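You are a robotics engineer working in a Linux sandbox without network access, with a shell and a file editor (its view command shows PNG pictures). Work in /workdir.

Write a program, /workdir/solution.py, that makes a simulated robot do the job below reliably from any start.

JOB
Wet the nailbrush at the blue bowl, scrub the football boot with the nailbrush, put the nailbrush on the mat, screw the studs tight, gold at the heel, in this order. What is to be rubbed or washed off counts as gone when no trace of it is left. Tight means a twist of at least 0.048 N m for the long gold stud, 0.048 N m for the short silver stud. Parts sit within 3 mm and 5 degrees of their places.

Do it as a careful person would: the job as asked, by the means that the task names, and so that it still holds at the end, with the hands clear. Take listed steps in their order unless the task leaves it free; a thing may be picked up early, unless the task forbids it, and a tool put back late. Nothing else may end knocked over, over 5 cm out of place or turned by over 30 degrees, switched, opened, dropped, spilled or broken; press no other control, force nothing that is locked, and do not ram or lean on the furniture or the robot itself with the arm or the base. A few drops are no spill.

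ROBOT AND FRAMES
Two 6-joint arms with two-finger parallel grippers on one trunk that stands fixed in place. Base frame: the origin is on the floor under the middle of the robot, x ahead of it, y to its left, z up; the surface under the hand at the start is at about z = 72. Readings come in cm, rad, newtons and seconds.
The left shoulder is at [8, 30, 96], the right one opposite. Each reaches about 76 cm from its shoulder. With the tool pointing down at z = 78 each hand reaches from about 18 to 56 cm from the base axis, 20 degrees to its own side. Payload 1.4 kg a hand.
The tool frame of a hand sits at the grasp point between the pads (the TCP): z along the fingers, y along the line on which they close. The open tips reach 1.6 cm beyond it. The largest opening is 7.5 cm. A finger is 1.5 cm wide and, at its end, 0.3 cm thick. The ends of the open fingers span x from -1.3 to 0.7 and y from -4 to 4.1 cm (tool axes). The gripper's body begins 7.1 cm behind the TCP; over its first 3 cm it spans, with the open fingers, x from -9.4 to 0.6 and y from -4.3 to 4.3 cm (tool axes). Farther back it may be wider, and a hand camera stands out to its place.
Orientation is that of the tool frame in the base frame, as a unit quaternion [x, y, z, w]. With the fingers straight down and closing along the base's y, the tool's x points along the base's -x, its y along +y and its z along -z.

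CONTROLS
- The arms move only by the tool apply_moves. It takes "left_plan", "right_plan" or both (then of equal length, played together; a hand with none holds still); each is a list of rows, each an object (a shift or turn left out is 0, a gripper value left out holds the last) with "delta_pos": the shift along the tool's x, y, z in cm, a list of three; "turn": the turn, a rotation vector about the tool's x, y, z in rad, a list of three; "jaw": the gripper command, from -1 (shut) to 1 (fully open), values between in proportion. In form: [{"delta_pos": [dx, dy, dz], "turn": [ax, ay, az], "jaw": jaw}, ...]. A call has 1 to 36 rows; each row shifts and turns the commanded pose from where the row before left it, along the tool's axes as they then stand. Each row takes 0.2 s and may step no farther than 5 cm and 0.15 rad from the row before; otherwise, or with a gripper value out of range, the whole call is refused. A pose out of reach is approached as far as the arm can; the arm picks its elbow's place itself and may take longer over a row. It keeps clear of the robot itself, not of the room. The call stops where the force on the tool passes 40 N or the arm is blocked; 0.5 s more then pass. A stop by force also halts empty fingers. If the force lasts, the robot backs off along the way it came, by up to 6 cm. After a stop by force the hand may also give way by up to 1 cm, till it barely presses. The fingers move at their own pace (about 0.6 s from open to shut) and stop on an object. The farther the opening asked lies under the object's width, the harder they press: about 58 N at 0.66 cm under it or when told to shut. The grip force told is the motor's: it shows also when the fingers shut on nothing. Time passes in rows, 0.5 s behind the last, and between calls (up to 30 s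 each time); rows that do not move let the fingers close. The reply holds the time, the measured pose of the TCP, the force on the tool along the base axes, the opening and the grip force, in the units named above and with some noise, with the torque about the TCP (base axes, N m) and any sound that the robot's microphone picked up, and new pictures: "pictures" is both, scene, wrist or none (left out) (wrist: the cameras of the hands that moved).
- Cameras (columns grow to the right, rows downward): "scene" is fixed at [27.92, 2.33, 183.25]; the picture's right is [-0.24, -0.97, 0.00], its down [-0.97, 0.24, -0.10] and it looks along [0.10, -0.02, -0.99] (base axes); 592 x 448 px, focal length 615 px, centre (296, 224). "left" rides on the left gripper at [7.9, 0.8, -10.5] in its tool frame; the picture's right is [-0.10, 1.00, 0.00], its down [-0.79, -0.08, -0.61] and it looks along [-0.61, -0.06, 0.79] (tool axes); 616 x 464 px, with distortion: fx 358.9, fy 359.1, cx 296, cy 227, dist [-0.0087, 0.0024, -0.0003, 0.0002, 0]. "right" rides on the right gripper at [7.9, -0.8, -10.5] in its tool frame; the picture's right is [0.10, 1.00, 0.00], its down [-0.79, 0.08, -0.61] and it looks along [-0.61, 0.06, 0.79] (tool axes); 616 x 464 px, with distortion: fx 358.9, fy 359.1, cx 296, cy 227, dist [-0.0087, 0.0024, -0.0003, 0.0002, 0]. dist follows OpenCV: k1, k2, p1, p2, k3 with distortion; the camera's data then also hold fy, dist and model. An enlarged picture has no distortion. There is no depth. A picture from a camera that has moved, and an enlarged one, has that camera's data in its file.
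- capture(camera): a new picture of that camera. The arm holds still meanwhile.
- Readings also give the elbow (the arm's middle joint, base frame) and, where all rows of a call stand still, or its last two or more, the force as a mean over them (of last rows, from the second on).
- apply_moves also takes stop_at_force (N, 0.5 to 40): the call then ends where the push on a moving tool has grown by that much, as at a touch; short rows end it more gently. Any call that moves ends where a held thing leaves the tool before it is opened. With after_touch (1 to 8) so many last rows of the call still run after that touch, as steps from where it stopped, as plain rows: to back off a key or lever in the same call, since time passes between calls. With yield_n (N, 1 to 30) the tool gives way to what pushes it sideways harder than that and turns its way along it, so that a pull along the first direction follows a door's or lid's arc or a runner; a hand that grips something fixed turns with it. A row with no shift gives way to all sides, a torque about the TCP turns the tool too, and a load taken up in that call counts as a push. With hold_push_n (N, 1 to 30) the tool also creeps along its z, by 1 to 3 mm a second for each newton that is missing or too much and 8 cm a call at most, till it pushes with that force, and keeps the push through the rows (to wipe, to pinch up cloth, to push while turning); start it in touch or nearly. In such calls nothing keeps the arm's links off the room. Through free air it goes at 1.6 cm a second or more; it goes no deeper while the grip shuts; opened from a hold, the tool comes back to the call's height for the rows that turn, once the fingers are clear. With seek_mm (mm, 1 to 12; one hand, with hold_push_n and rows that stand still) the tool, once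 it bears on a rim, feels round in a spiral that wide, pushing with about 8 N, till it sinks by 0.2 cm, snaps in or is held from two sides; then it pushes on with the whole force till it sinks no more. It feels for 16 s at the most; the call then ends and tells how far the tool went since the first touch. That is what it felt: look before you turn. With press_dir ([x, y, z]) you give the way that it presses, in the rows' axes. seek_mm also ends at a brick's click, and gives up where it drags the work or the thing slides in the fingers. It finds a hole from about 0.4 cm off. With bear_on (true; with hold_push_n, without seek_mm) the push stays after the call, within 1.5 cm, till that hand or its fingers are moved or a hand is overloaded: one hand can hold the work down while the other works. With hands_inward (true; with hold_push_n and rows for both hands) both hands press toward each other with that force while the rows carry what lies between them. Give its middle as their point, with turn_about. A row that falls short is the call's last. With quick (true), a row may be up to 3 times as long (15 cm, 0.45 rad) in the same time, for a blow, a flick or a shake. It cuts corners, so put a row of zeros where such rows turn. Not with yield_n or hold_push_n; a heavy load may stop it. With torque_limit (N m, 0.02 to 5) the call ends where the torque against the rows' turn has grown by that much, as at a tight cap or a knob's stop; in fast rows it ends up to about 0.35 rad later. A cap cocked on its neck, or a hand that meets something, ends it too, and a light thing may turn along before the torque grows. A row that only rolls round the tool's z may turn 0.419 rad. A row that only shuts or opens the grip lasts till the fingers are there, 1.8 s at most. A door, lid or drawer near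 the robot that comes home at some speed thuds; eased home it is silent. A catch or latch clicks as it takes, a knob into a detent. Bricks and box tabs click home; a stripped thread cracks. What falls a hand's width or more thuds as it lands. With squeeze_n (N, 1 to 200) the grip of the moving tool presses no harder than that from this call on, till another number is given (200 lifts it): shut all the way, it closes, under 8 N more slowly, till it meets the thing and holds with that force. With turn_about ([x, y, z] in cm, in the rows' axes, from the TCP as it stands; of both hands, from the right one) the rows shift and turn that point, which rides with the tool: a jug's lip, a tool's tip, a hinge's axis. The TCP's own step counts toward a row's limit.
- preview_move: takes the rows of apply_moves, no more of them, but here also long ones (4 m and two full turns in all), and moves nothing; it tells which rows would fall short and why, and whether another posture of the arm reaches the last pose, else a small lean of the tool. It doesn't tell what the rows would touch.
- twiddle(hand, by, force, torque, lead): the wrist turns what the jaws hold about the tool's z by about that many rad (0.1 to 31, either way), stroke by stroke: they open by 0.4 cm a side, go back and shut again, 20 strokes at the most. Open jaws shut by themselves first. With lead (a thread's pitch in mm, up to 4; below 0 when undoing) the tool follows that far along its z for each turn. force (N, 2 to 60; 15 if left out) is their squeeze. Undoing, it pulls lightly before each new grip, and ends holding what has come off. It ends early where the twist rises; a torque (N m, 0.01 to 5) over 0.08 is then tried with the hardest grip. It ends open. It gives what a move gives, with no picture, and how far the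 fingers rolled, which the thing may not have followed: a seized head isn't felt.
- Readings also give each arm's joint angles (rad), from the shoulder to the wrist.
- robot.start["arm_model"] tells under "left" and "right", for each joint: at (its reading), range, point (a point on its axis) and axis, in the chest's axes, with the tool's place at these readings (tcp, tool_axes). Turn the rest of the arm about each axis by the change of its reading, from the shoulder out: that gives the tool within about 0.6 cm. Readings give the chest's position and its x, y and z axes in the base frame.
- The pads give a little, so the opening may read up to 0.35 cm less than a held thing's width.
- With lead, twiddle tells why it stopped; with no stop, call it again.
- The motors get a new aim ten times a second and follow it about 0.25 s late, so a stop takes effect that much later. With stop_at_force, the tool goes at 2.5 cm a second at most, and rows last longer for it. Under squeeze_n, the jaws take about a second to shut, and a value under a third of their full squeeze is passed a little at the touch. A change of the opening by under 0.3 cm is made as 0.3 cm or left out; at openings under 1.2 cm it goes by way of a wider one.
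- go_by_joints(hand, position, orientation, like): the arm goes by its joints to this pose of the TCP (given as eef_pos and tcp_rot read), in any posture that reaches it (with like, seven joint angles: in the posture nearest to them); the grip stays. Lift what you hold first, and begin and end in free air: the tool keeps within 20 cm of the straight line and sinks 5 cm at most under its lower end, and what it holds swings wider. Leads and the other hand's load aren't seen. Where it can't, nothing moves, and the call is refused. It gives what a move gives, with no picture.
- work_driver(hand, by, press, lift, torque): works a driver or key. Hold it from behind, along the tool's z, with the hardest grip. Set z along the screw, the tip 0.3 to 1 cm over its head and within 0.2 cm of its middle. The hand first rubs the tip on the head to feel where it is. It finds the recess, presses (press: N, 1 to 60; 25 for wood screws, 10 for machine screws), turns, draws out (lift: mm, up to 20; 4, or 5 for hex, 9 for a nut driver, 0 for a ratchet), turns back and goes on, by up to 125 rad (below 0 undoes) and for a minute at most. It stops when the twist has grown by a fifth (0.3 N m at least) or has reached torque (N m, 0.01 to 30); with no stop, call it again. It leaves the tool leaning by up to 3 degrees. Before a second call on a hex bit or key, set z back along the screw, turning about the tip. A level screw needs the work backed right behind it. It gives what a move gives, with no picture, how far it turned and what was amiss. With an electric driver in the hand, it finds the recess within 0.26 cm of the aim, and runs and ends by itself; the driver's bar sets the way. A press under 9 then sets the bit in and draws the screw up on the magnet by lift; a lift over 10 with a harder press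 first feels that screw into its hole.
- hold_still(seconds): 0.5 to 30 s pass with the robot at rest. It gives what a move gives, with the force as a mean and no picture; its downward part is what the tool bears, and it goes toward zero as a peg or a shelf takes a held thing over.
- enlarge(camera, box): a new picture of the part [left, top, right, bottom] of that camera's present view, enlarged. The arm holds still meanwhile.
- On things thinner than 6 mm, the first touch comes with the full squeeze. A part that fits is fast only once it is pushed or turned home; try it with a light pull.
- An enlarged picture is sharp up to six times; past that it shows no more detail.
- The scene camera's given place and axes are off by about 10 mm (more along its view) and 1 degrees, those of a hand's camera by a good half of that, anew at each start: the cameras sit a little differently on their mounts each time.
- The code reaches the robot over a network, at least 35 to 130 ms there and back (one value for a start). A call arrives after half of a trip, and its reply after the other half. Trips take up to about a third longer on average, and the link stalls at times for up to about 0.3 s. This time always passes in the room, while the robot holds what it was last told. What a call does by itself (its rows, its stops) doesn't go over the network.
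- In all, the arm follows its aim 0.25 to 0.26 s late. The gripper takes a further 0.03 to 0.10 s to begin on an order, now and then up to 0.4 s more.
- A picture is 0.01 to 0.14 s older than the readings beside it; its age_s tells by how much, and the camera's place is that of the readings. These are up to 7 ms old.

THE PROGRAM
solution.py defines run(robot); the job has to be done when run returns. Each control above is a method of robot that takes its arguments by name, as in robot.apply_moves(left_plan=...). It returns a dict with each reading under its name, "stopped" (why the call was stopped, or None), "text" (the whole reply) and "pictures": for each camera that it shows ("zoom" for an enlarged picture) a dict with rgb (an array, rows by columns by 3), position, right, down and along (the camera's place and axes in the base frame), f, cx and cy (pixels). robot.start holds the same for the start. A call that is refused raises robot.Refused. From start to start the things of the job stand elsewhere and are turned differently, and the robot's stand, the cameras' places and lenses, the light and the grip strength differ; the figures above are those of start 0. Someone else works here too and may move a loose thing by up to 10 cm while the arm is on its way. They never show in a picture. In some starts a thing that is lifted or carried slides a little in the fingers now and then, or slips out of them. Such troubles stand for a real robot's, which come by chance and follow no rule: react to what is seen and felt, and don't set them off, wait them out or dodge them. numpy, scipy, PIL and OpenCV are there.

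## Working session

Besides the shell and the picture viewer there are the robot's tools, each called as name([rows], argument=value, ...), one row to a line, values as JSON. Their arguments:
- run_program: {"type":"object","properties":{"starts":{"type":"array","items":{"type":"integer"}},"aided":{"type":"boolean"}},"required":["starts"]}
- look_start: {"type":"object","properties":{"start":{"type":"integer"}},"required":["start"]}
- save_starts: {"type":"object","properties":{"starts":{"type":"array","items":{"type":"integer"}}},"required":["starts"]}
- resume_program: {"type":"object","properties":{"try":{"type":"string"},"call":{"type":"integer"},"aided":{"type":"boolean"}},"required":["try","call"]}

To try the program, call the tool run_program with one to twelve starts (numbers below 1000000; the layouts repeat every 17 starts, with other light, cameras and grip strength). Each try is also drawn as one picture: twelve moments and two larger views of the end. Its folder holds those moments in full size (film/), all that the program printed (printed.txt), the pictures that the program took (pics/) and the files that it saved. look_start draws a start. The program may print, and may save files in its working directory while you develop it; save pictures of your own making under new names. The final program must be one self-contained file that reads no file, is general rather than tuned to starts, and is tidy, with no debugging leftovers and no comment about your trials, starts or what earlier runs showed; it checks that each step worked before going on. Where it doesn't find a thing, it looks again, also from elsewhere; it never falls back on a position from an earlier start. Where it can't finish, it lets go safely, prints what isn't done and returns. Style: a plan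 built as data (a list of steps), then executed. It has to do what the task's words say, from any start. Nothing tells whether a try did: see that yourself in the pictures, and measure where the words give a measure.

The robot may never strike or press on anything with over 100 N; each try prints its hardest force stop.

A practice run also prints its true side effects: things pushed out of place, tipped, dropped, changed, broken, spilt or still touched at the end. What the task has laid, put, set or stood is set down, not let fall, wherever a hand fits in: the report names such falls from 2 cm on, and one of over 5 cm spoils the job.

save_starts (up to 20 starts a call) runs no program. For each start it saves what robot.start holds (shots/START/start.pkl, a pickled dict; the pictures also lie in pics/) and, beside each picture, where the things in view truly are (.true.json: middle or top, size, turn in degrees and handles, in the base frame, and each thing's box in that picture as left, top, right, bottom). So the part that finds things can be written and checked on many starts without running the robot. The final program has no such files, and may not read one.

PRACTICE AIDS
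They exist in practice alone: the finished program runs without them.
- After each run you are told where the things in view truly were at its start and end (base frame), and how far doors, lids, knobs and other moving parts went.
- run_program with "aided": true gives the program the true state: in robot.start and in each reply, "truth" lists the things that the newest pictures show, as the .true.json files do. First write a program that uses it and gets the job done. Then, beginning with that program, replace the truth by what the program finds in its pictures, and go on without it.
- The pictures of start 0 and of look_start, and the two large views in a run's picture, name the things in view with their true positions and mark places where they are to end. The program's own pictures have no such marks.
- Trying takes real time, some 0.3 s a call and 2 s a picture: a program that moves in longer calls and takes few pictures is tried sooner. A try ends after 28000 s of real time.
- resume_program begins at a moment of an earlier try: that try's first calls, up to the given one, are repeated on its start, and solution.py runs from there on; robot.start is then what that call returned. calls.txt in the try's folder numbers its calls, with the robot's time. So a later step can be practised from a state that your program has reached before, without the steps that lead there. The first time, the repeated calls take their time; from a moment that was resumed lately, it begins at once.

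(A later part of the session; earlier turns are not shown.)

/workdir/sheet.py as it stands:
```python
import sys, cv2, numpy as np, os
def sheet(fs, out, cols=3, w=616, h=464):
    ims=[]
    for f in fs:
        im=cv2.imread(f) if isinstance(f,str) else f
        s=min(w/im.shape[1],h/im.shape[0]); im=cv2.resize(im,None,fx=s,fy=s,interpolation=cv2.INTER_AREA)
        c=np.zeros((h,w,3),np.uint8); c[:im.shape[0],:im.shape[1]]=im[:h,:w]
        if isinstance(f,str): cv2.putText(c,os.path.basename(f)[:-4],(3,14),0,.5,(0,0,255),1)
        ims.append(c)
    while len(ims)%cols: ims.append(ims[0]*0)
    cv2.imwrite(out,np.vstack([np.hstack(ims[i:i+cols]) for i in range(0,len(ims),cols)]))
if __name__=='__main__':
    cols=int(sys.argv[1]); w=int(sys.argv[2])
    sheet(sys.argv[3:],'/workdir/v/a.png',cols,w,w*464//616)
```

```bash
cd /workdir; cat src/p5_space.py src/dev.py src/exp.py src/off.py; cat solution.py
```

```text
# ---------------------------------------------------------------- keeping clear of things

FINGER_Z = np.array([-5.1, -3.4, -2.3, -1.2, -0.3, 0.4, 1.0, 1.45])
FINGER_BACK = np.array([-8.6, -5.6, -4.1, -2.7, -2.0, -1.55, -1.1, -0.8])
FINGER_FRONT = np.linspace(0.7, 0.4, 8)
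FINGER_THICK = np.array([3.2, 2.3, 1.6, 1.0, 0.75, 0.55, 0.35, 0.2])


def hand_spheres(opening, camera_y):
    """Spheres (x, y, z, radius) that cover a hand in its tool frame, padded more the farther from the tips."""
    spheres = [(x, side * (opening / 2 + 0.08 + y), z, 0.12)
               for z, back, front, thick in zip(FINGER_Z, FINGER_BACK, FINGER_FRONT, FINGER_THICK)
               for x in np.linspace(back, front, 3 if z > -1 else 5) for y in (0, thick) for side in (-1, 1)]
    spheres += [(x, y, z, 0.8) for x in np.linspace(-8.6, -0.2, 4) for y in np.linspace(-3.5, 3.5, 4) for z in (-6.5, -9.3)]
    spheres += [(x, camera_y, -11.5, 0.7) for x in (0.5, 2.5, 4.5, 6.5)]
    spheres += [(8.7, camera_y, -11.5, 1.3), (-4.35, 0, -11, 3.1), (-4.35, 0, -14, 3.1)]
    spheres = np.array(spheres)
    spheres[:, 3] += np.minimum(0.45, 0.045 * np.linalg.norm(spheres[:, :3] - [0, 0, 1.5], axis=1))
    return spheres


def finger_solids(pose, opening):
    """The fingers as convex solids, for what they hide from the camera."""
    solids = []
    for side in (-1, 1):
        normals = np.array([[0, -side, 0], [0, side, 0.42], [0, 0, 1], [1, 0, 0.03], [-1, 0, 0.7], [0, 0, -1]])
        offsets = np.array([0.03 - opening / 2, opening / 2 + 1.1, 1.68, 0.72, 2.1, 5.1])
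        normals = normals @ pose[1].T
        solids.append((normals, offsets + normals @ pose[0]))
    return solids


def box_distance(points, low, high):
    d = np.maximum(np.asarray(low) - points, points - np.asarray(high))
    return np.linalg.norm(np.maximum(d, 0), axis=-1) + np.minimum(d.max(-1), 0)


class Scene:
    """What is known about the things on the table."""

    def __init__(self):
        self.board = self.boot = self.bowl = self.brush = self.mat = None
        self.studs = []

    def ground(self, points):
        """Height of the table or the board under points."""
        x, y, _ = np.moveaxis(self.board.local(points), -1, 0)
        return self.board.p[2] + np.where((abs(x + 5) < 13) & (abs(y) < 22), BOARD, TABLE)

    def distance(self, points, skip=()):
        local = self.board.local(points)
        gaps = [local[..., 2] - TABLE, box_distance(local, (-18, -22, TABLE), (8, 22, BOARD)),
                box_distance(local, (-13.75, -14, TABLE), (-11.25, 14, RACK)),
                box_distance(local, (20, -99, TABLE), (99, 99, 14))]
        local = self.boot.local(points)
        along = np.clip(local[..., 1], -10.1, 9.6)
        beside = np.hypot(local[..., 0], local[..., 1] - along) \
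            - np.interp(along, [-10.1, -6.5, -3, 3, 9.6], [3.7, 5.2, 4.95, 4.1, 3.9])
        gaps += [box_distance(np.stack([beside, local[..., 2]], -1), (-99, -99), (0, 0)),
                 box_distance(local, (-4, -11, TABLE), (4, 11, BOARD - 0.3)) - 1.5]
        for stud in self.studs:
            if stud not in skip:
                x, y, z = np.moveaxis((points - stud.p) @ stud.R, -1, 0)
                height = CONES[stud.kind][2]
                gaps.append(box_distance(np.stack([np.hypot(x, y) - np.interp(z, [0.8, height], [1.0, 0.6]), z], -1),
                                         (-9, -0.2), (0, height)))
        if self.bowl is not None:
            x, y, z = np.moveaxis(points - self.bowl.p, -1, 0)
            gaps.append(box_distance(np.stack([np.hypot(x, y), z], -1), (5.6, -9), (6.7, 0)))
        if self.brush is not None and self.brush not in skip:
            gaps.append(box_distance((points - self.brush.p) @ self.brush.R, -BRUSH * [0.5, 0.5, 1], BRUSH * [0.5, 0.5, 0]))
        return np.min(gaps, 0)

    def clearance(self, arm, q, opening=None, load=None, skip=()):
        """Smallest gap between the things and an arm with its load (spheres in the tool frame), per posture."""
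        spheres = hand_spheres(arm.opening if opening is None else opening, arm.mount[0][1])
        spheres = spheres if load is None else np.vstack([spheres, load])
        q = np.nan_to_num(q)
        p, R, joints, _ = arm.chain.forward(q + arm.error[:6])
        hand = p[:, None] + spheres[:, :3] @ np.swapaxes(R, 1, 2)
        links = np.stack([joints[:, 4], joints[:, 3], (2 * joints[:, 3] + joints[:, 2]) / 3], 1)
        points, radii = np.concatenate([hand, links], 1), np.r_[spheres[:, 3], 5.5, 5.0, 4.0]
        gaps = self.distance(points + arm.error[6:9], skip) - radii
        points, radii = points[:, radii > 0.7], radii[radii > 0.7]
        upper = joints[:, 2:3] - joints[:, 1:2]
        part = np.clip(((points - joints[:, 1:2]) * upper).sum(-1, keepdims=True) / (upper ** 2).sum(-1, keepdims=True), -0.3, 0.7)
        own = np.minimum(box_distance(points, (-10, -42, 79), (16, 42, 86.5)),
                         np.linalg.norm(points - joints[:, 1:2] - part * upper, axis=-1) - 5.5) - radii - 1.0
        return np.minimum(gaps.min(1), own.min(1))

    def route(self, arm, goal, load=None, skip=()):
        """Postures from where an arm is to a goal posture, keeping clear of everything."""
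        ends = np.array([arm.q, goal])
        places = arm.pose_at(ends)[0]
        tight = np.minimum(self.clearance(arm, ends, load=load, skip=skip), 1.5) - 0.25

        def steps(a, b, fine=1.0):
            (p0, p1), (R0, R1) = arm.pose_at(np.array([a, b]))
            size = max(np.linalg.norm(p1 - p0) / 3.5, np.linalg.norm(to_vector(R0.T @ R1)) / 0.125, abs(b - a).max() / 0.14)
            n = max(1, int(np.ceil(size * fine)))
            return a + (b - a) * np.arange(1, n + 1)[:, None] / n

        def free(path):
            away = np.linalg.norm(arm.pose_at(path)[0][:, None] - places, axis=2)
            needed = np.minimum((tight + 0.2 * away).min(1), 1.5)
            return self.clearance(arm, path, load=load, skip=skip) > needed

        nodes = list(ends)
        for q in (*ends, ends.mean(0)):
            p, R = arm.pose_at(q)
            inward = unit((arm.base - p) * [1, 1, 0])
            for shift in (4 * UP, 9 * UP, 17 * UP, -5 * R[:, 2], -12 * R[:, 2], 10 * UP + 6 * inward, 20 * UP + 8 * inward):
                nodes.append(arm.joints(p + shift, R))
            for radius, height in ((36, 98), (48, 98), (42, 110)):
                nodes.append(arm.joints((arm.base * [1, 1, 0]) - radius * inward + height * UP, attitude(heading(-inward), 0.6)))
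        nodes = np.array(nodes)
        usable = (arm.chain.margin(nodes) > 0.03) & free(np.nan_to_num(nodes))
        nodes = nodes[usable | (np.arange(len(nodes)) < 2)]
        cost = np.linalg.norm((nodes[:, None] - nodes) * [2, 2, 1.5, 1, 1, 0.7], axis=2) + 0.1
        queue, done = [(0.0, 0.0, (0,))], set()
        while queue:
            _, spent, chain = heapq.heappop(queue)
            last = chain[-1]
            if last in done or (len(chain) > 1 and not free(steps(nodes[chain[-2]], nodes[last], 2.5)).all()):
                continue
            if last == 1:
                return np.vstack([steps(nodes[i], nodes[j]) for i, j in zip(chain, chain[1:])])
            done.add(last)
            for i in set(range(len(nodes))) - done:
                heapq.heappush(queue, (spent + cost[last, i] + cost[i, 1] * (i != 1), spent + cost[last, i], chain + (i,)))
        raise Trouble(f"there is no free way for the {arm.side} arm")

    def travel(self, arm, pose, load=None, skip=(), rest=2):
        """Take an arm through free air to a pose."""
        goal = arm.joints(*pose)
        if not arm.chain.margin(goal) > -0.02:
            raise Trouble(f"the {arm.side} arm cannot reach there")
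        aims = arm.aims(self.route(arm, goal, load, skip))
        return arm.send(aims + aims[-1:] * rest)


BRUSH = np.array([10.5, 3.8, 3.7])
"""dev helpers: load parts as one namespace, logging robot wrapper"""
import glob, os, pickle, time, sys
os.environ.setdefault('OMP_NUM_THREADS','1'); os.environ.setdefault('OPENBLAS_NUM_THREADS','1')
def source():
    return ''.join(open(f).read() for f in sorted(glob.glob('/workdir/src/p[0-9]_*.py')))
def load(g):
    for f in sorted(glob.glob('/workdir/src/p[0-9]_*.py')):
        exec(compile(open(f).read(), f, 'exec'), g)
    g['np'].set_printoptions(linewidth=220, suppress=True, precision=2)
import json
LOG=[]
def truth(robot,arm=None):
    r=robot.capture(camera=arm.side if arm else 'scene'); return r['truth']
def near(T,p,name='stud'):
    c=[t for t in T if name in t['name']]
    return min(c,key=lambda t:np.linalg.norm(np.array(t['centre'])-p)) if c else None
def quick_cal(arm,boot,verbose=True):
    az=heading(boot.p-arm.base)
    p,R=arm.pose(); arm.line((p+[0,0,7],R),rest=0); arm.resync()
    n=0
    for dy,lean,row in [(0,.1,110),(.55,.2,100),(.45,.65,55),(0,.7,50),(-.45,.6,60),(-.5,.15,110),(0,.4,80)]:
        for dist in (22,25,28,31,34,37,40):
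            pose=viewpoint(arm,boot.p+boot.R@[-1.5,0,0],az+dy,lean,dist,row)
            if pose[0][2]>boot.p[2]+7 and arm.camera(pose)[0][2]>boot.p[2]+6 and arm.chain.margin(arm.joints(*pose))>.06: break
        else: continue
        arm.line(pose,rest=2); v=arm.look()
        arm.brightest=np.maximum(arm.brightest,v.rgb.max(2))
        ok=boot.sight(arm,v)
        if ok: rms=arm.calibrate()
        if verbose: print('cal',dy,lean,dist,ok,len(arm.sightings[-1][2]) if ok else 0,round(rms,2) if ok else '',arm.pose()[0]-pose[0])
    arm.tips=finger_tips(arm); rms=arm.calibrate()
    e=arm.error;print('calibrated',arm.side,arm.tips is not None,round(rms,2),'off',e[:6]/DEG,'shift',e[6:9],'cam',e[9:12],e[12:15]/DEG,'lash',(BACKLASH+e[16:])/DEG)
def save_state(name,*arms):
    pickle.dump([{k:v for k,v in a.__dict__.items() if k not in('robot','reply','lens','chain')}|{'chain':a.chain.__dict__} for a in arms],open(name,'wb'))

def startno():
    return int(os.getcwd().split('start')[-1])
import os
def gpoint(lean):
    d=np.array([np.sin(lean),0,np.cos(lean)]); f=np.array([-np.cos(lean),0,np.sin(lean)])
    s=np.clip(.2*(1/np.tan(max(lean,.01))-np.tan(lean)),-.35,.7)
    return np.array([.5,0,1.58])-.25*d+s*f
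def at(point,yaw,lean,G=None):
    R=attitude(yaw,lean); return point-R@(gpoint(lean) if G is None else G),R
def say(tag,arm,G=np.zeros(3),ref=np.zeros(3)):
    p,R=arm.pose(); r=arm.reply
    print(tag,'t%.0f'%r['clock'],'at',p+R@G-ref,'yaw %.1f'%(heading(R[:,1])/DEG-90),'open %.2f'%arm.opening,'grip',r[arm.side+'_grip_force'],'F',arm.force,'M',r[arm.side+'_moment'],r['stopped'] or '', ' '.join(l for l in r['text'].split('\n') if 'sound' in l or 'hear' in l))
def tz(robot,arm,point,width,ref):
    import json
    arm.lens.p,arm.lens.R=arm.camera(arm.pose()); size=arm.lens.size
    half=size/2*np.clip(width*arm.lens.scale(point)/size[0],1/6,1.); mid=np.clip(arm.lens.pixels(point),half,size-half)
    r=robot.enlarge(camera=arm.side,box=[float(v) for v in np.r_[mid-half,mid+half]])
    t=near(r.get('truth',[]),point)
    if t: print('   truth',np.array(t['centre'])-ref,t['yaw'],t['tilt'])
    return arm.view(r['pictures']['zoom']),t
_log=open('log.txt','w')
def log(*a):
    print(*a,file=_log,flush=True)
def say(tag,arm,G=np.zeros(3),ref=np.zeros(3)):
    p,R=arm.pose(); r=arm.reply
    log(tag,'t%.0f'%r['clock'],'at',p+R@G-ref,'yaw %.1f'%(heading(R[:,1])/DEG-90),'open %.2f'%arm.opening,'grip',r[arm.side+'_grip_force'],'F',arm.force,'M',r[arm.side+'_moment'],r['stopped'] or '', [l for l in r['text'].split('\n') if not l.startswith(('left','right','chest','clock','stopped'))] or '')
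TR={}
def tz(robot,arm,point,width):
    arm.lens.p,arm.lens.R=arm.camera(arm.pose()); size=arm.lens.size
    half=size/2*np.clip(width*arm.lens.scale(point)/size[0],1/6,1.); mid=np.clip(arm.lens.pixels(point),half,size-half)
    r=robot.enlarge(camera=arm.side,box=[float(v) for v in np.r_[mid-half,mid+half]])
    TR['t']=near(r.get('truth',[]),point)
    return arm.view(r['pictures']['zoom'])
def tt(ref=0):
    t=TR['t']; return 'truth %s %d/%d'%(np.array(t['centre'])-ref,t['yaw'],t['tilt']) if t else ''
NPIC=[0]
def keep(view,*bodies,sk=None):
    from PIL import Image
    im=(255*(view.rgb/255)**.7).astype(np.uint8).copy()
    for b in bodies:
        P,A,L=b.edges(view.p)
        if sk is not None: k=sk.visible(P); P,A=P[k],A[k]
        for a,c in zip(view.pixels(P-.025*A),view.pixels(P+.025*A)): cv2.line(im,tuple((a*16).astype(int)),tuple((c*16).astype(int)),(255,0,255),1,cv2.LINE_AA,4)
    NPIC[0]+=1; Image.fromarray(im).save('fit%03d.jpg'%NPIC[0],quality=85); return NPIC[0]
import sys; sys.path.insert(0,'/workdir/src'); sys.path.insert(0,'/workdir')
import dev,pickle,json,glob,time; dev.load(globals())
from PIL import Image
from sheet import sheet
def pic(f):
    d=json.load(open(f[:-4]+'.json')); d['rgb']=np.array(Image.open(f).convert('RGB')); return d
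def show(ims,cols=4,w=None,out='/workdir/v/a.png'):
    ims=[np.dstack([i]*3) if i.ndim==2 else i for i in ims]
    if w: ims=[cv2.resize(i,(w,w*i.shape[0]//i.shape[1]),interpolation=cv2.INTER_AREA) for i in ims]
    H=max(i.shape[0] for i in ims); W=max(i.shape[1] for i in ims)
    ims=[np.pad(i,((0,H-i.shape[0]),(0,W-i.shape[1]),(0,0))) for i in ims]
    while len(ims)%cols: ims.append(0*ims[0])
    Image.fromarray(np.vstack([np.hstack(ims[i:i+cols]) for i in range(0,len(ims),cols)]).astype(np.uint8)).save(out)
def draw(view,stud,sk=None,crop=1.7,size=380):
    P,A,L=stud.edges(view.p)
    if sk is not None: k=sk.visible(P); P,A=P[k],A[k]
    c=view.pixels(stud.middle); s=view.scale(stud.middle)*crop; z=size/2/s
    M=np.array([[z,0,size/2-z*c[0]],[0,z,size/2-z*c[1]]])
    im=cv2.warpAffine((255*(view.rgb/255)**.7).astype(np.uint8),M,(size,size),flags=cv2.INTER_CUBIC)
    for a,b in zip(view.pixels(P-.03*A),view.pixels(P+.03*A)):
        cv2.line(im,tuple(((M@[*a,1])*16).astype(int)),tuple(((M@[*b,1])*16).astype(int)),(255,0,255),1,cv2.LINE_AA,4)
    cv2.putText(im,'%s %.2f t%.0f'%(stud.kind[0],stud.score,stud.tilt/DEG),(2,13),0,.45,(255,0,0),1)
    return im
import sys; sys.path.insert(0,'/workdir/src')
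import dev,pickle,time; dev.load(globals()); exec(open('/workdir/src/exp.py').read())
def run(robot):
    T=robot.start['truth']; b=near(T,0,'boot')['centre']
    sc=Scene(); boot=sc.boot=sc.board=Boot([b[0],b[1],86.4],0)
    L=Arm(robot,'left'); quick_cal(L,boot,False)
    n=startno(); off,force={1:(0,20),18:(.08,8),35:(.16,4),52:(-.12,12)}[n]
    lean=45*DEG; G=np.array([.22,0,1.32])
    stud=Stud('silver',[32.6,3.8,73.4],spin(UP,-57*DEG))
    def see(guess,wide=True,sock=None):
        v=tz(robot,L,guess.middle,5); sk=Sketch(v,guess.middle,finger_solids(L.pose(),L.opening))
        if wide: guess=recognise(sk,[guess],.9)[0]
        s=refine(guess,[sk],loose=(.5,.2)); out=[s]
        if sock is not None:
            sk2=Sketch(v,guess.middle,sk.solids+[s.solid()]); out.append(refine(sock,[sk2],(.25,.15,.1,.06,.06,.04,.04),loose=(.3,.002)))
        i=keep(v,*out,sk=sk); h=s.seen_from(L.pose()); R=L.pose()[1]
        log('  see',i,'%.2f'%s.score,'mid',s.middle,'tilt %.1f yaw %.1f'%(s.tilt/DEG,heading(s.R[:,0])/DEG),'inhand',h.middle,h.axis,tt(), *(['sock %.2f'%out[1].score,out[1].p,'pin-sock',s.tip-out[1].p] if sock is not None else []))
        return out if sock is not None else s
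    def grasp(s): 
        R=attitude(heading(s.R[:,0]),lean); return s.middle-R@G,R
    L.jaw=-.2
    p,R=grasp(stud); sc.travel(L,(p+[0,0,2.6],R)); L.resync(); L.relax(); stud=see(stud)
    L.line(grasp(stud),step=.7); L.settle(grasp(stud),G,tries=3); L.relax()
    for i in range(5):
        stud=see(stud,False); h=stud.seen_from(L.pose()).middle-G
        if abs(h[1])<.035 and np.linalg.norm(h)<.15: break
        L.settle(grasp(stud),G,(.12,.025,.12),L.pose()[1],tries=3); L.relax(); say('centre',L,G,stud.middle)
    L.set_opening(0,rest=9,squeeze_n=6); say('shut',L,G,stud.middle); L.set_opening(0,rest=3,squeeze_n=30); say('firm',L,G,stud.middle)
    if L.opening<1: return
    held=see(stud,False).seen_from(L.pose())
    p,R=L.pose(); L.line((p+[0,0,3],R),step=1); held=see(held.carried(L.pose()),False).seen_from(L.pose())
    k=boot.sockets[3].copy(); az=heading(k-L.base); y0=az+60*DEG
    def over(point,yaw):
        R0=attitude(yaw,lean); a=R0@held.axis; R=from_vector(np.cross(a,UP))@R0; return point-R@held.tip,R
    sc.travel(L,over(k+[0,0,1.5],y0)); L.line(over(k+[0,0,.4],y0),step=.5); L.relax()
    sock=Rings(k,(.31,.85))
    for i in range(4):
        s,sock=see(held.carried(L.pose()),False,sock); held=s.seen_from(L.pose()); aim=sock.p+off*level(y0)
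        if np.linalg.norm((s.tip-aim)[:2])<.05: break
        L.settle(over(aim+[0,0,.2],y0),held.tip,(.04,.04,.1),tries=4); L.relax(); say('align',L,held.tip,sock.p)
    k=sock.p.copy()
    for d in (-.1,-.4,-.8):
        L.follow([over(aim+[0,0,d],y0)],rest=2); say('down',L,held.tip,k); s,_=see(held.carried(L.pose()),False,sock)
    L.follow([over(k+[0,0,-.6],y0-a) for a in np.linspace(0,120*DEG,17)[1:]],rest=1); say('first',L,held.tip,k); s,_=see(held.carried(L.pose()),False,sock)
    L.relax(); L.set_opening(3.0,rest=3); s,_=see(s,True,sock)
    if s.tilt>8*DEG: print('not engaged'); return
    z=s.p[2]-k[2]
    def turnpose(yaw,z,lean=50*DEG):
        R=attitude(yaw,lean); return k+[0,0,max(z+.425,.6)]-R@G,R
    for st in range(19):
        y1=heading(s.R[:,0]); y1=y0+wrap(y1-y0,np.pi/3); now=heading(L.pose()[1][:,1])-np.pi/2
        L.follow([turnpose(a,z+.15) for a in np.linspace(now,y1,17)[1:]]+[turnpose(y1,z)],rest=1); say(' back',L,G,k)
        L.set_opening(0,rest=7 if force>=8 else 12,squeeze_n=force)
        L.follow([turnpose(y1-a,z-.03) for a in np.linspace(0,120*DEG,17)[1:]],rest=1); say('stroke%d'%st,L,G,k)
        L.relax(); L.set_opening(3.0,rest=2)
        s=see(s.placed(s.p,spin(UP,heading(L.pose()[1][:,1])-np.pi/2)),False); z=np.clip(s.p[2]-k[2],0,.5); log('  height %.3f'%(s.p[2]-k[2]))
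        if s.tilt>8*DEG: break
    p,R=L.pose(); L.line((p+[0,0,2.5],R))
```

```bash
cd /workdir; ls runs/010_start1 runs/010_start1/pics | head -70; for s in 1 18 35 52; do echo == $s; cut -c1-260 runs/010_start$s/log.txt | head -24; done
```

```text
runs/010_start1:
calls.txt
film
film.png
fit001.jpg
fit002.jpg
fit003.jpg
fit004.jpg
fit005.jpg
fit006.jpg
fit007.jpg
fit008.jpg
fit009.jpg
fit010.jpg
fit011.jpg
fit012.jpg
fit013.jpg
fit014.jpg
fit015.jpg
log.txt
pics
printed.txt
solution.py

runs/010_start1/pics:
000_left.json
000_left.png
000_right.json
000_right.png
000_scene.json
000_scene.png
004_left.json
004_left.png
007_left.json
007_left.png
009_left.json
009_left.png
011_left.json
011_left.png
014_left.json
014_left.png
019_zoom.json
019_zoom.png
024_zoom.json
024_zoom.png
028_zoom.json
028_zoom.png
030_zoom.json
030_zoom.png
035_zoom.json
035_zoom.png
042_zoom.json
042_zoom.png
046_zoom.json
046_zoom.png
053_zoom.json
053_zoom.png
060_zoom.json
060_zoom.png
063_zoom.json
063_zoom.png
065_zoom.json
065_zoom.png
068_zoom.json
068_zoom.png
071_zoom.json
071_zoom.png
079_zoom.json
079_zoom.png
087_zoom.json
== 1
  see 1 0.52 mid [32.41  3.39 74.05] tilt 0.8 yaw -57.0 inhand [ 1.14 -0.31  3.4 ] [-0.69  0.   -0.72] truth [32.6  3.8 73.9] 123/0
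  see 2 0.56 mid [32.37  3.43 74.01] tilt 0.5 yaw -57.0 inhand [ 0.36 -0.01  1.28] [-0.7  -0.01 -0.71] truth [32.6  3.8 73.9] 123/0
shut t26 at [ 0.09 -0.11  0.09] yaw -57.1 open 1.66 grip 6.1 F [-0.66  0.52  0.91] M [-0.04, 0.0, 0.05]  ["left joints allow a turn about the tool's z of: [1.745, -2.443]"]
firm t28 at [ 0.07 -0.13  0.09] yaw -57.1 open 1.60 grip 27.4 F [-0.63  0.83  0.71] M [-0.01, 0.0, 0.0]  ["left joints allow a turn about the tool's z of: [1.745, -2.443]"]
  see 3 0.58 mid [32.37  3.41 74.03] tilt 0.5 yaw -57.2 inhand [0.37 0.   1.26] [-0.7  -0.01 -0.71] truth [32.6  3.8 73.9] 123/0
  see 4 0.40 mid [32.61  3.15 77.16] tilt 3.5 yaw -57.8 inhand [ 0.37 -0.01  1.36] [-0.75 -0.02 -0.66] truth [32.8  3.6 77.1] 123/1
  see 5 0.37 mid [46.93 11.06 87.63] tilt 4.3 yaw 33.0 inhand [ 0.4  -0.03  1.43] [-0.8  -0.02 -0.6 ] truth [46.9 11.1 87.7] -145/4 sock 0.33 [47.54 11.42 86.35] pin-sock [-0.67 -0.4   0.35]
align t41 at [-0.03  0.    0.24] yaw 36.7 open 1.59 grip 27.3 F [-0.9  0.6 -0.8] M [0.0, -0.01, 0.0]  ["left joints allow a turn about the tool's z of: [3.142, -0.873]"]
  see 6 0.40 mid [47.62 11.49 87.5 ] tilt 2.0 yaw 34.3 inhand [ 0.35 -0.05  1.51] [-0.8  -0.03 -0.6 ] truth [47.5 11.5 87.6] -144/6 sock 0.36 [47.67 11.49 86.4 ] pin-sock [-0.08 -0.01  0.18]
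align t44 at [-0.02 -0.    0.17] yaw 37.2 open 1.59 grip 27.2 F [-0.2  0.2 -0.3] M [0.01, 0.04, 0.02]  ["left joints allow a turn about the tool's z of: [3.316, -0.873]"]
  see 7 0.41 mid [47.61 11.47 87.5 ] tilt 2.0 yaw 34.9 inhand [ 0.39 -0.04  1.45] [-0.8  -0.03 -0.6 ] truth [47.6 11.5 87.6] -143/6 sock 0.38 [47.77 11.57 86.36] pin-sock [-0.19 -0.12  0.22]
align t49 at [-0.07  0.    0.06] yaw 37.1 open 1.59 grip 27.3 F [ 1.2 -1.7  0.2] M [0.01, -0.01, 0.01]  ["left joints allow a turn about the tool's z of: [3.316, -0.873]"]
  see 8 0.41 mid [47.79 11.63 87.34] tilt 1.7 yaw 35.5 inhand [ 0.35 -0.04  1.51] [-0.8  -0.01 -0.6 ] truth [47.7 11.6 87.5] -143/7 sock 0.20 [47.84 11.7  86.33] pin-sock [-0.06 -0.1   0.09]
align t53 at [-0.04 -0.04  0.16] yaw 35.7 open 1.59 grip 26.8 F [-0.6  0.7 -0.5] M [-0.01, 0.03, 0.01]  ["left joints allow a turn about the tool's z of: [3.142, -1.047]"]
down t54 at [ 0.01  0.06 -0.01] yaw 35.3 open 1.59 grip 27.3 F [ 3.52 -3.39  0.6 ] M [-0.04, 0.08, 0.0]  ["left joints allow a turn about the tool's z of: [3.142, -1.047]"]
  see 9 0.41 mid [47.93 11.79 87.25] tilt 1.0 yaw 33.0 inhand [ 0.29 -0.06  1.57] [-0.79 -0.01 -0.61] truth [47.8 11.7 87.4] -145/8 sock 0.41 [47.89 11.68 86.31] pin-sock [0.05 0.12 0.01]
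down t55 at [0.07 0.04 0.05] yaw 35.2 open 1.59 grip 27.0 F [-0.02 -1.59  4.31] M [-0.04, 0.08, 0.02]  ["left joints allow a turn about the tool's z of: [3.142, -1.047]"]
  see 10 0.40 mid [47.85 11.69 87.31] tilt 1.3 yaw 32.8 inhand [ 0.38 -0.04  1.46] [-0.8  -0.02 -0.6 ] truth [47.8 11.7 87.4] -145/9 sock 0.31 [47.91 11.7  86.37] pin-sock [-0.05  0.01  0.01]
down t57 at [0.19 0.08 0.01] yaw 35.4 open 1.59 grip 27.6 F [-0.76 -0.26  5.46] M [0.05, 0.08, -0.04]  ["left joints allow a turn about the tool's z of: [3.142, -1.047]"]
  see 11 0.39 mid [47.95 11.72 87.27] tilt 1.4 yaw 33.0 inhand [ 0.39 -0.04  1.44] [-0.8  -0.02 -0.6 ] truth [47.9 11.7 87.4] -145/9 sock 0.37 [47.81 11.6  86.38] pin-sock [ 0.15  0.14 -0.03]
first t62 at [ 0.57 -0.14 -0.16] yaw -84.7 open 1.59 grip 27.7 F [-5.6 -1.4  0.7] M [0.06, -0.02, 0.03]  ["left joints allow a turn about the tool's z of: [0.698, -3.491]"]
  see 12 0.37 mid [48.4  11.48 87.09] tilt 2.1 yaw -85.4 inhand [ 0.31 -0.03  1.58] [-0.79 -0.01 -0.61] truth [48.6 12.  87.4] 94/9 sock 0.22 [47.73 11.63 86.35] pin-sock [ 0.71 -0.15 -0.18]
  see 13 0.27 mid [49.22 11.68 87.63] tilt 2.6 yaw -71.4 inhand [-0.    0.87  1.09] [-0.79 -0.02 -0.61] truth [48.2 12.3 87.3] 86/35 sock 0.16 [47.9  11.71 86.32] pin-sock [ 1.37 -0.03  0.39]
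 back t69 at [0.35 0.1  1.32] yaw 48.5 open 3.00 grip 0.3 F [-0.3  2.   1.6] M [-0.08, 0.03, -0.06]  ["left joints allow a turn about the tool's z of: [3.491, -0.524]"]
== 18
  see 1 0.52 mid [32.38  3.44 74.14] tilt 0.9 yaw -56.9 inhand [ 1.33 -0.39  3.23] [-0.69 -0.   -0.72] truth [32.6  3.8 73.9] 123/0
  see 2 0.57 mid [32.32  3.5  74.11] tilt 0.5 yaw -56.9 inhand [ 0.39 -0.03  1.29] [-0.7   0.   -0.71] truth [32.6  3.8 73.9] 123/0
centre t26 at [ 0.   -0.05  0.01] yaw -58.3 open 3.01 grip 0.0 F [-0.3  0.   1.2] M [0.0, -0.03, 0.03]  ["left joints allow a turn about the tool's z of: [1.745, -2.443]"]
  see 3 0.57 mid [32.19  3.39 74.12] tilt 0.6 yaw -57.1 inhand [ 0.23 -0.14  1.31] [-0.7   0.03 -0.72] truth [32.6  3.8 73.9] 123/0
centre t28 at [-0.03 -0.01  0.02] yaw -55.0 open 3.01 grip 0.1 F [-1.2  0.7  1.7] M [0.0, 0.02, 0.01]  ["left joints allow a turn about the tool's z of: [1.745, -2.269]"]
  see 4 0.53 mid [32.33  3.49 74.13] tilt 0.5 yaw -57.2 inhand [0.22 0.2  1.32] [-0.7  -0.03 -0.72] truth [32.6  3.8 73.9] 123/0
centre t30 at [ 0.  0. -0.] yaw -56.5 open 3.01 grip 0.0 F [-1.   0.7  1.5] M [-0.02, 0.05, 0.01]  ["left joints allow a turn about the tool's z of: [1.745, -2.443]"]
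  see 5 0.51 mid [32.34  3.48 74.12] tilt 0.7 yaw -58.3 inhand [0.21 0.   1.34] [-0.7   0.01 -0.72] truth [32.6  3.8 73.9] 123/0
shut t34 at [-0.02 -0.02  0.01] yaw -56.5 open 1.64 grip 7.0 F [-0.55  0.8   0.96] M [0.0, 0.01, -0.03]  ["left joints allow a turn about the tool's z of: [1.745, -2.443]"]
firm t35 at [-0.03 -0.04  0.01] yaw -56.6 open 1.58 grip 27.8 F [-0.85  0.47  1.19] M [0.04, 0.01, -0.01]  ["left joints allow a turn about the tool's z of: [1.745, -2.443]"]
  see 6 0.56 mid [32.3   3.46 74.13] tilt 0.4 yaw -56.9 inhand [ 0.24 -0.    1.3 ] [-0.7  -0.   -0.72] truth [32.6  3.8 73.9] 123/0
  see 7 0.34 mid [32.5   3.25 77.08] tilt 7.9 yaw -58.6 inhand [ 0.37 -0.02  1.33] [-0.8  -0.01 -0.6 ] truth [32.8  3.6 77. ] 123/1
  see 8 0.36 mid [46.88 10.91 87.51] tilt 0.4 yaw 32.5 inhand [ 0.41 -0.02  1.28] [-0.8  -0.01 -0.6 ] truth [47.1 11.1 87.6] -145/9 sock 0.26 [47.14 11.32 86.49] pin-sock [-0.26 -0.41  0.1 ]
align t47 at [ 0.03 -0.01  0.2 ] yaw 37.0 open 1.58 grip 28.2 F [-0.8 -1.   0.8] M [-0.01, 0.02, 0.04]  ["left joints allow a turn about the tool's z of: [3.316, -0.873]"]
  see 9 0.42 mid [47.38 11.44 87.61] tilt 2.2 yaw 35.0 inhand [ 0.25 -0.05  1.51] [-0.79 -0.02 -0.61] truth [47.4 11.5 87.7] -143/10 sock 0.39 [47.25 11.34 86.48] pin-sock [0.16 0.13 0.21]
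align t49 at [0.07 0.06 0.11] yaw 36.5 open 1.58 grip 27.3 F [-1.   1.5  0.4] M [0.04, -0.03, 0.01]  ["left joints allow a turn about the tool's z of: [3.316, -0.873]"]
  see 10 0.40 mid [47.38 11.42 87.51] tilt 1.8 yaw 34.6 inhand [ 0.2  -0.05  1.57] [-0.79 -0.01 -0.61] truth [47.3 11.4 87.6] -144/10 sock 0.40 [47.35 11.37 86.47] pin-sock [0.05 0.06 0.12]
down t50 at [ 0.04  0.07 -0.16] yaw 35.3 open 1.58 grip 28.2 F [ 2.68 -4.39  0.34] M [0.08, 0.0, 0.04]  ["left joints allow a turn about the tool's z of: [3.142, -1.047]"]
  see 11 0.42 mid [47.63 11.57 87.22] tilt 1.3 yaw 33.6 inhand [ 0.04 -0.09  1.8 ] [-0.78 -0.01 -0.62] truth [47.3 11.4 87.4] -145/8 sock 0.29 [47.15 11.29 86.44] pin-sock [ 0.49  0.29 -0.14]
down t52 at [ 0.05  0.06 -0.16] yaw 35.3 open 1.58 grip 27.4 F [ 2.46 -4.71  1.24] M [0.1, 0.03, 0.02]  ["left joints allow a turn about the tool's z of: [3.142, -1.047]"]
  see 12 0.42 mid [47.62 11.54 87.24] tilt 1.5 yaw 33.5 inhand [ 0.05 -0.09  1.77] [-0.78 -0.01 -0.63] truth [47.3 11.4 87.4] -145/8 sock 0.28 [47.26 11.41 86.42] pin-sock [ 0.37  0.15 -0.11]
down t53 at [ 0.14  0.07 -0.16] yaw 34.6 open 1.58 grip 28.2 F [-1.31 -3.82  7.23] M [-0.03, 0.06, 0.06]  ["left joints allow a turn about the tool's z of: [3.142, -1.047]"]
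  see 13 0.41 mid [47.7  11.55 87.24] tilt 2.4 yaw 33.3 inhand [ 0.05 -0.08  1.76] [-0.77 -0.   -0.63] truth [47.4 11.4 87.4] -146/9 sock 0.32 [47.25 11.44 86.43] pin-sock [ 0.47  0.14 -0.11]
first t57 at [ 0.86 -0.14 -0.26] yaw -84.3 open 1.58 grip 27.2 F [-4.8 -1.2  0.5] M [0.11, -0.02, 0.04]  ["left joints allow a turn about the tool's z of: [0.698, -3.491]"]
== 35
  see 1 0.53 mid [32.39  3.41 74.1 ] tilt 0.9 yaw -57.2 inhand [ 1.3  -0.31  3.27] [-0.69  0.   -0.72] truth [32.6  3.8 73.9] 123/0
  see 2 0.54 mid [32.21  3.37 74.12] tilt 0.6 yaw -57.0 inhand [ 0.41 -0.09  1.2 ] [-0.7  -0.   -0.71] truth [32.6  3.8 73.9] 123/0
centre t26 at [ 0.04 -0.07 -0.02] yaw -55.6 open 3.02 grip 0.0 F [ 0.8 -1.1  0.1] M [0.01, 0.03, 0.01]  ["left joints allow a turn about the tool's z of: [1.745, -2.443]"]
  see 3 0.54 mid [32.28  3.44 74.13] tilt 0.5 yaw -56.9 inhand [0.28 0.1  1.23] [-0.7  -0.03 -0.71] truth [32.6  3.8 73.9] 123/0
centre t30 at [-0.04 -0.15 -0.05] yaw -56.3 open 3.02 grip 0.0 F [ 0.7 -0.9  0. ] M [0.0, 0.01, 0.0]  ["left joints allow a turn about the tool's z of: [1.745, -2.443]"]
  see 4 0.54 mid [32.22  3.39 74.11] tilt 0.5 yaw -56.8 inhand [0.27 0.04 1.23] [-0.7  -0.02 -0.71] truth [32.6  3.8 73.9] 123/0
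centre t34 at [ 0.04 -0.07 -0.04] yaw -56.7 open 3.02 grip 0.0 F [ 1.3 -0.5 -1.1] M [0.03, 0.02, -0.03]  ["left joints allow a turn about the tool's z of: [1.745, -2.443]"]
  see 5 0.54 mid [32.22  3.4  74.1 ] tilt 0.5 yaw -56.9 inhand [0.26 0.01 1.23] [-0.7  -0.01 -0.71] truth [32.6  3.8 73.9] 123/0
shut t37 at [ 0.03 -0.08 -0.04] yaw -56.7 open 1.65 grip 6.6 F [ 0.65 -0.38  0.72] M [0.07, 0.08, 0.01]  ["left joints allow a turn about the tool's z of: [1.745, -2.443]"]
firm t38 at [ 0.02 -0.09 -0.04] yaw -56.7 open 1.60 grip 27.3 F [ 0.45 -0.28  0.58] M [0.0, 0.06, -0.01]  ["left joints allow a turn about the tool's z of: [1.745, -2.443]"]
  see 6 0.42 mid [32.33  3.18 74.02] tilt 2.3 yaw -57.1 inhand [ 0.15 -0.    1.46] [-0.73 -0.01 -0.68] truth [32.6  3.8 73.9] 123/0
  see 7 0.51 mid [32.61  3.16 77.27] tilt 1.4 yaw -57.1 inhand [0.22 0.   1.27] [-0.69 -0.01 -0.72] truth [32.9  3.5 77.2] 123/1
  see 8 0.47 mid [46.84 10.99 87.67] tilt 0.8 yaw 34.4 inhand [0.27 0.01 1.22] [-0.7  -0.01 -0.71] truth [47.  11.1 87.7] -145/1 sock 0.27 [47.65 11.51 86.24] pin-sock [-0.82 -0.52  0.5 ]
align t49 at [ 0.06 -0.04  0.25] yaw 37.5 open 1.60 grip 28.0 F [0.1 0.  1.1] M [-0.01, 0.07, -0.03]  ["left joints allow a turn about the tool's z of: [3.316, -0.873]"]
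  see 9 0.46 mid [47.93 11.65 87.31] tilt 1.8 yaw 38.2 inhand [0.13 0.01 1.53] [-0.75 -0.01 -0.66] truth [47.9 11.6 87.4] -143/2 sock 0.33 [47.73 11.57 86.27] pin-sock [0.18 0.05 0.12]
align t52 at [0.17 0.07 0.12] yaw 37.4 open 1.60 grip 27.3 F [-2.2  0.  -0.1] M [-0.05, -0.03, -0.03]  ["left joints allow a turn about the tool's z of: [3.316, -0.873]"]
  see 10 0.45 mid [48.07 11.78 87.28] tilt 1.7 yaw 38.6 inhand [0.02 0.01 1.69] [-0.75 -0.   -0.66] truth [47.9 11.6 87.4] -143/2 sock 0.33 [47.8  11.63 86.24] pin-sock [0.26 0.13 0.11]
align t57 at [0.11 0.17 0.07] yaw 35.8 open 1.60 grip 27.5 F [ 0.  -0.7 -1. ] M [0.03, -0.05, -0.02]  ["left joints allow a turn about the tool's z of: [3.142, -1.047]"]
  see 11 0.40 mid [48.08 11.9  87.21] tilt 2.5 yaw 37.6 inhand [-0.07  0.01  1.83] [-0.75  0.   -0.66] truth [47.7 11.6 87.4] -145/2 sock 0.30 [47.86 11.69 86.18] pin-sock [0.18 0.2  0.1 ]
align t63 at [0.23 0.3  0.37] yaw 35.5 open 1.60 grip 27.6 F [-0.2  0.4 -0.9] M [0.02, -0.05, 0.04]  ["left joints allow a turn about the tool's z of: [3.142, -1.047]"]
down t64 at [0.14 0.22 0.11] yaw 35.7 open 1.60 grip 28.0 F [ 4.13 -2.82  0.73] M [0.03, 0.09, -0.04]  ["left joints allow a turn about the tool's z of: [3.142, -0.873]"]
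  see 12 0.38 mid [48.02 11.92 87.19] tilt 1.9 yaw 37.7 inhand [-0.07  0.02  1.87] [-0.78  0.01 -0.63] truth [47.6 11.6 87.4] -145/4 sock 0.32 [47.99 11.79 86.2 ] pin-sock [0.01 0.11 0.07]
down t65 at [0.17 0.25 0.15] yaw 35.2 open 1.59 grip 27.6 F [ 0.47 -1.23  4.39] M [-0.01, 0.09, 0.04]  ["left joints allow a turn about the tool's z of: [3.142, -1.047]"]
  see 13 0.38 mid [47.96 11.89 87.23] tilt 1.7 yaw 37.2 inhand [-0.    0.02  1.79] [-0.78  0.   -0.62] truth [47.6 11.6 87.4] -145/5 sock 0.34 [47.97 11.8  86.25] pin-sock [-0.03  0.07  0.05]
== 52
  see 1 0.53 mid [32.37  3.43 74.1 ] tilt 0.8 yaw -57.0 inhand [ 1.39 -0.29  3.19] [-0.69  0.01 -0.72] truth [32.6  3.8 73.9] 123/0
  see 2 0.56 mid [32.24  3.41 74.11] tilt 0.6 yaw -56.8 inhand [ 0.32 -0.29  1.21] [-0.7   0.01 -0.71] truth [32.6  3.8 73.9] 123/0
centre t27 at [-0.1  -0.11 -0.08] yaw -56.3 open 3.02 grip 0.1 F [-1.1  0.   0.1] M [-0.01, -0.01, 0.0]  ["left joints allow a turn about the tool's z of: [1.745, -2.443]"]
  see 3 0.53 mid [32.19  3.35 74.12] tilt 0.5 yaw -56.9 inhand [0.17 0.07 1.24] [-0.7  -0.02 -0.72] truth [32.6  3.8 73.9] 123/0
centre t30 at [-0.01 -0.04 -0.1 ] yaw -55.8 open 3.02 grip 0.0 F [1.  1.1 0.2] M [-0.02, -0.02, 0.0]  ["left joints allow a turn about the tool's z of: [1.745, -2.443]"]
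  see 4 0.41 mid [32.22  3.46 74.15] tilt 3.9 yaw -56.8 inhand [0.18 0.11 1.16] [-0.65 -0.03 -0.76] truth [32.6  3.8 73.9] 123/0
centre t32 at [-0.01 -0.05 -0.11] yaw -56.8 open 3.02 grip 0.1 F [ 1.   0.6 -0.3] M [-0.03, 0.01, 0.03]  ["left joints allow a turn about the tool's z of: [1.745, -2.443]"]
  see 5 0.37 mid [32.22  3.42 74.06] tilt 5.2 yaw -57.0 inhand [0.22 0.   1.3 ] [-0.63 -0.01 -0.77] truth [32.6  3.8 73.9] 123/0
shut t36 at [ 0.   -0.01 -0.  ] yaw -56.8 open 1.65 grip 6.8 F [ 0.21  0.13 -0.34] M [0.0, -0.04, 0.0]  ["left joints allow a turn about the tool's z of: [1.745, -2.443]"]
firm t37 at [ 0.02 -0.01 -0.01] yaw -56.8 open 1.60 grip 27.6 F [-0.17  0.53  0.24] M [-0.02, -0.06, 0.0]  ["left joints allow a turn about the tool's z of: [1.745, -2.443]"]
  see 6 0.54 mid [32.21  3.45 74.  ] tilt 0.3 yaw -57.0 inhand [0.29 0.   1.32] [-0.7  -0.01 -0.72] truth [32.6  3.8 73.9] 123/0
  see 7 0.50 mid [32.44  3.26 77.16] tilt 0.9 yaw -57.0 inhand [0.29 0.01 1.32] [-0.7  -0.01 -0.72] truth [32.7  3.7 77. ] 123/0
  see 8 0.51 mid [46.86 11.04 87.42] tilt 1.6 yaw 34.4 inhand [0.31 0.01 1.27] [-0.67 -0.   -0.74] truth [47.1 11.2 87.4] -145/0 sock 0.28 [47.39 11.37 86.35] pin-sock [-0.51 -0.31  0.14]
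align t50 at [-0.51 -0.28  0.14] yaw 35.4 open 1.60 grip 27.3 F [ 0.  -0.4  2.3] M [-0.02, 0.02, 0.04]  ["left joints allow a turn about the tool's z of: [3.142, -0.873]"]
  see 9 0.55 mid [46.93 11.11 87.39] tilt 0.6 yaw 34.6 inhand [0.27 0.   1.36] [-0.69 -0.   -0.73] truth [47.1 11.2 87.4] -145/0 sock 0.31 [47.66 11.58 86.27] pin-sock [-0.72 -0.46  0.2 ]
align t55 at [-0.71 -0.45  0.15] yaw 35.4 open 1.60 grip 26.7 F [ 1.  -0.9  2.1] M [-0.06, 0.01, -0.01]  ["left joints allow a turn about the tool's z of: [3.142, -0.873]"]
  see 10 0.56 mid [46.93 11.1  87.35] tilt 0.5 yaw 34.5 inhand [0.28 0.   1.35] [-0.7   0.   -0.72] truth [47.1 11.2 87.4] -145/0 sock 0.33 [47.87 11.71 86.17] pin-sock [-0.94 -0.61  0.26]
align t60 at [-0.9  -0.55  0.26] yaw 35.3 open 1.60 grip 27.6 F [-1.9  0.   1.4] M [-0.17, -0.06, -0.03]  ["left joints allow a turn about the tool's z of: [3.142, -0.873]"]
  see 11 0.39 mid [46.98 11.17 87.25] tilt 6.6 yaw 35.3 inhand [0.33 0.01 1.44] [-0.79  0.02 -0.61] truth [47.1 11.2 87.4] -145/0 sock 0.34 [48.01 11.83 86.16] pin-sock [-1.11 -0.73  0.17]
align t65 at [-1.07 -0.67  0.17] yaw 35.5 open 1.62 grip 28.5 F [-0.4 -2.1  1.7] M [-0.19, -0.08, 0.0]  ["left joints allow a turn about the tool's z of: [3.142, -0.873]"]
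down t66 at [-0.98 -0.63  0.15] yaw 34.2 open 1.60 grip 28.0 F [ 0.2  -5.25  3.76] M [-0.13, 0.15, 0.0]  ["left joints allow a turn about the tool's z of: [3.142, -1.047]"]
  see 12 0.43 mid [46.97 11.15 87.31] tilt 2.5 yaw 33.7 inhand [0.33 0.   1.31] [-0.8   0.01 -0.61] truth [47.1 11.2 87.4] -146/0 sock 0.32 [48.19 11.91 86.22] pin-sock [-1.26 -0.77  0.16]
down t68 at [-0.96 -0.62  0.15] yaw 34.0 open 1.60 grip 27.5 F [-4.66 -2.93  7.53] M [-0.2, 0.13, -0.02]  ["left joints allow a turn about the tool's z of: [3.142, -1.047]"]
  see 13 0.42 mid [46.9  11.1  87.31] tilt 3.7 yaw 33.6 inhand [0.4  0.01 1.23] [-0.81 -0.   -0.58] truth [47.1 11.2 87.4] -146/0 sock 0.23 [48.25 11.87 86.24] pin-sock [-1.41 -0.78  0.15]
```

```bash
cd /workdir; ls runs/010_start52/pics/*zoom.png | head -14; python3 sheet.py 3 616 runs/010_start1/pics/035_zoom.png runs/010_start1/pics/042_zoom.png runs/010_start1/pics/060_zoom.png $(ls runs/010_start52/pics/*zoom.png | sed -n '8p;10p;13p')
```

```text
runs/010_start52/pics/019_zoom.png
runs/010_start52/pics/026_zoom.png
runs/010_start52/pics/030_zoom.png
runs/010_start52/pics/035_zoom.png
runs/010_start52/pics/038_zoom.png
runs/010_start52/pics/042_zoom.png
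runs/010_start52/pics/044_zoom.png
runs/010_start52/pics/049_zoom.png
runs/010_start52/pics/056_zoom.png
runs/010_start52/pics/063_zoom.png
runs/010_start52/pics/070_zoom.png
runs/010_start52/pics/078_zoom.png
runs/010_start52/pics/080_zoom.png
runs/010_start52/pics/083_zoom.png
```

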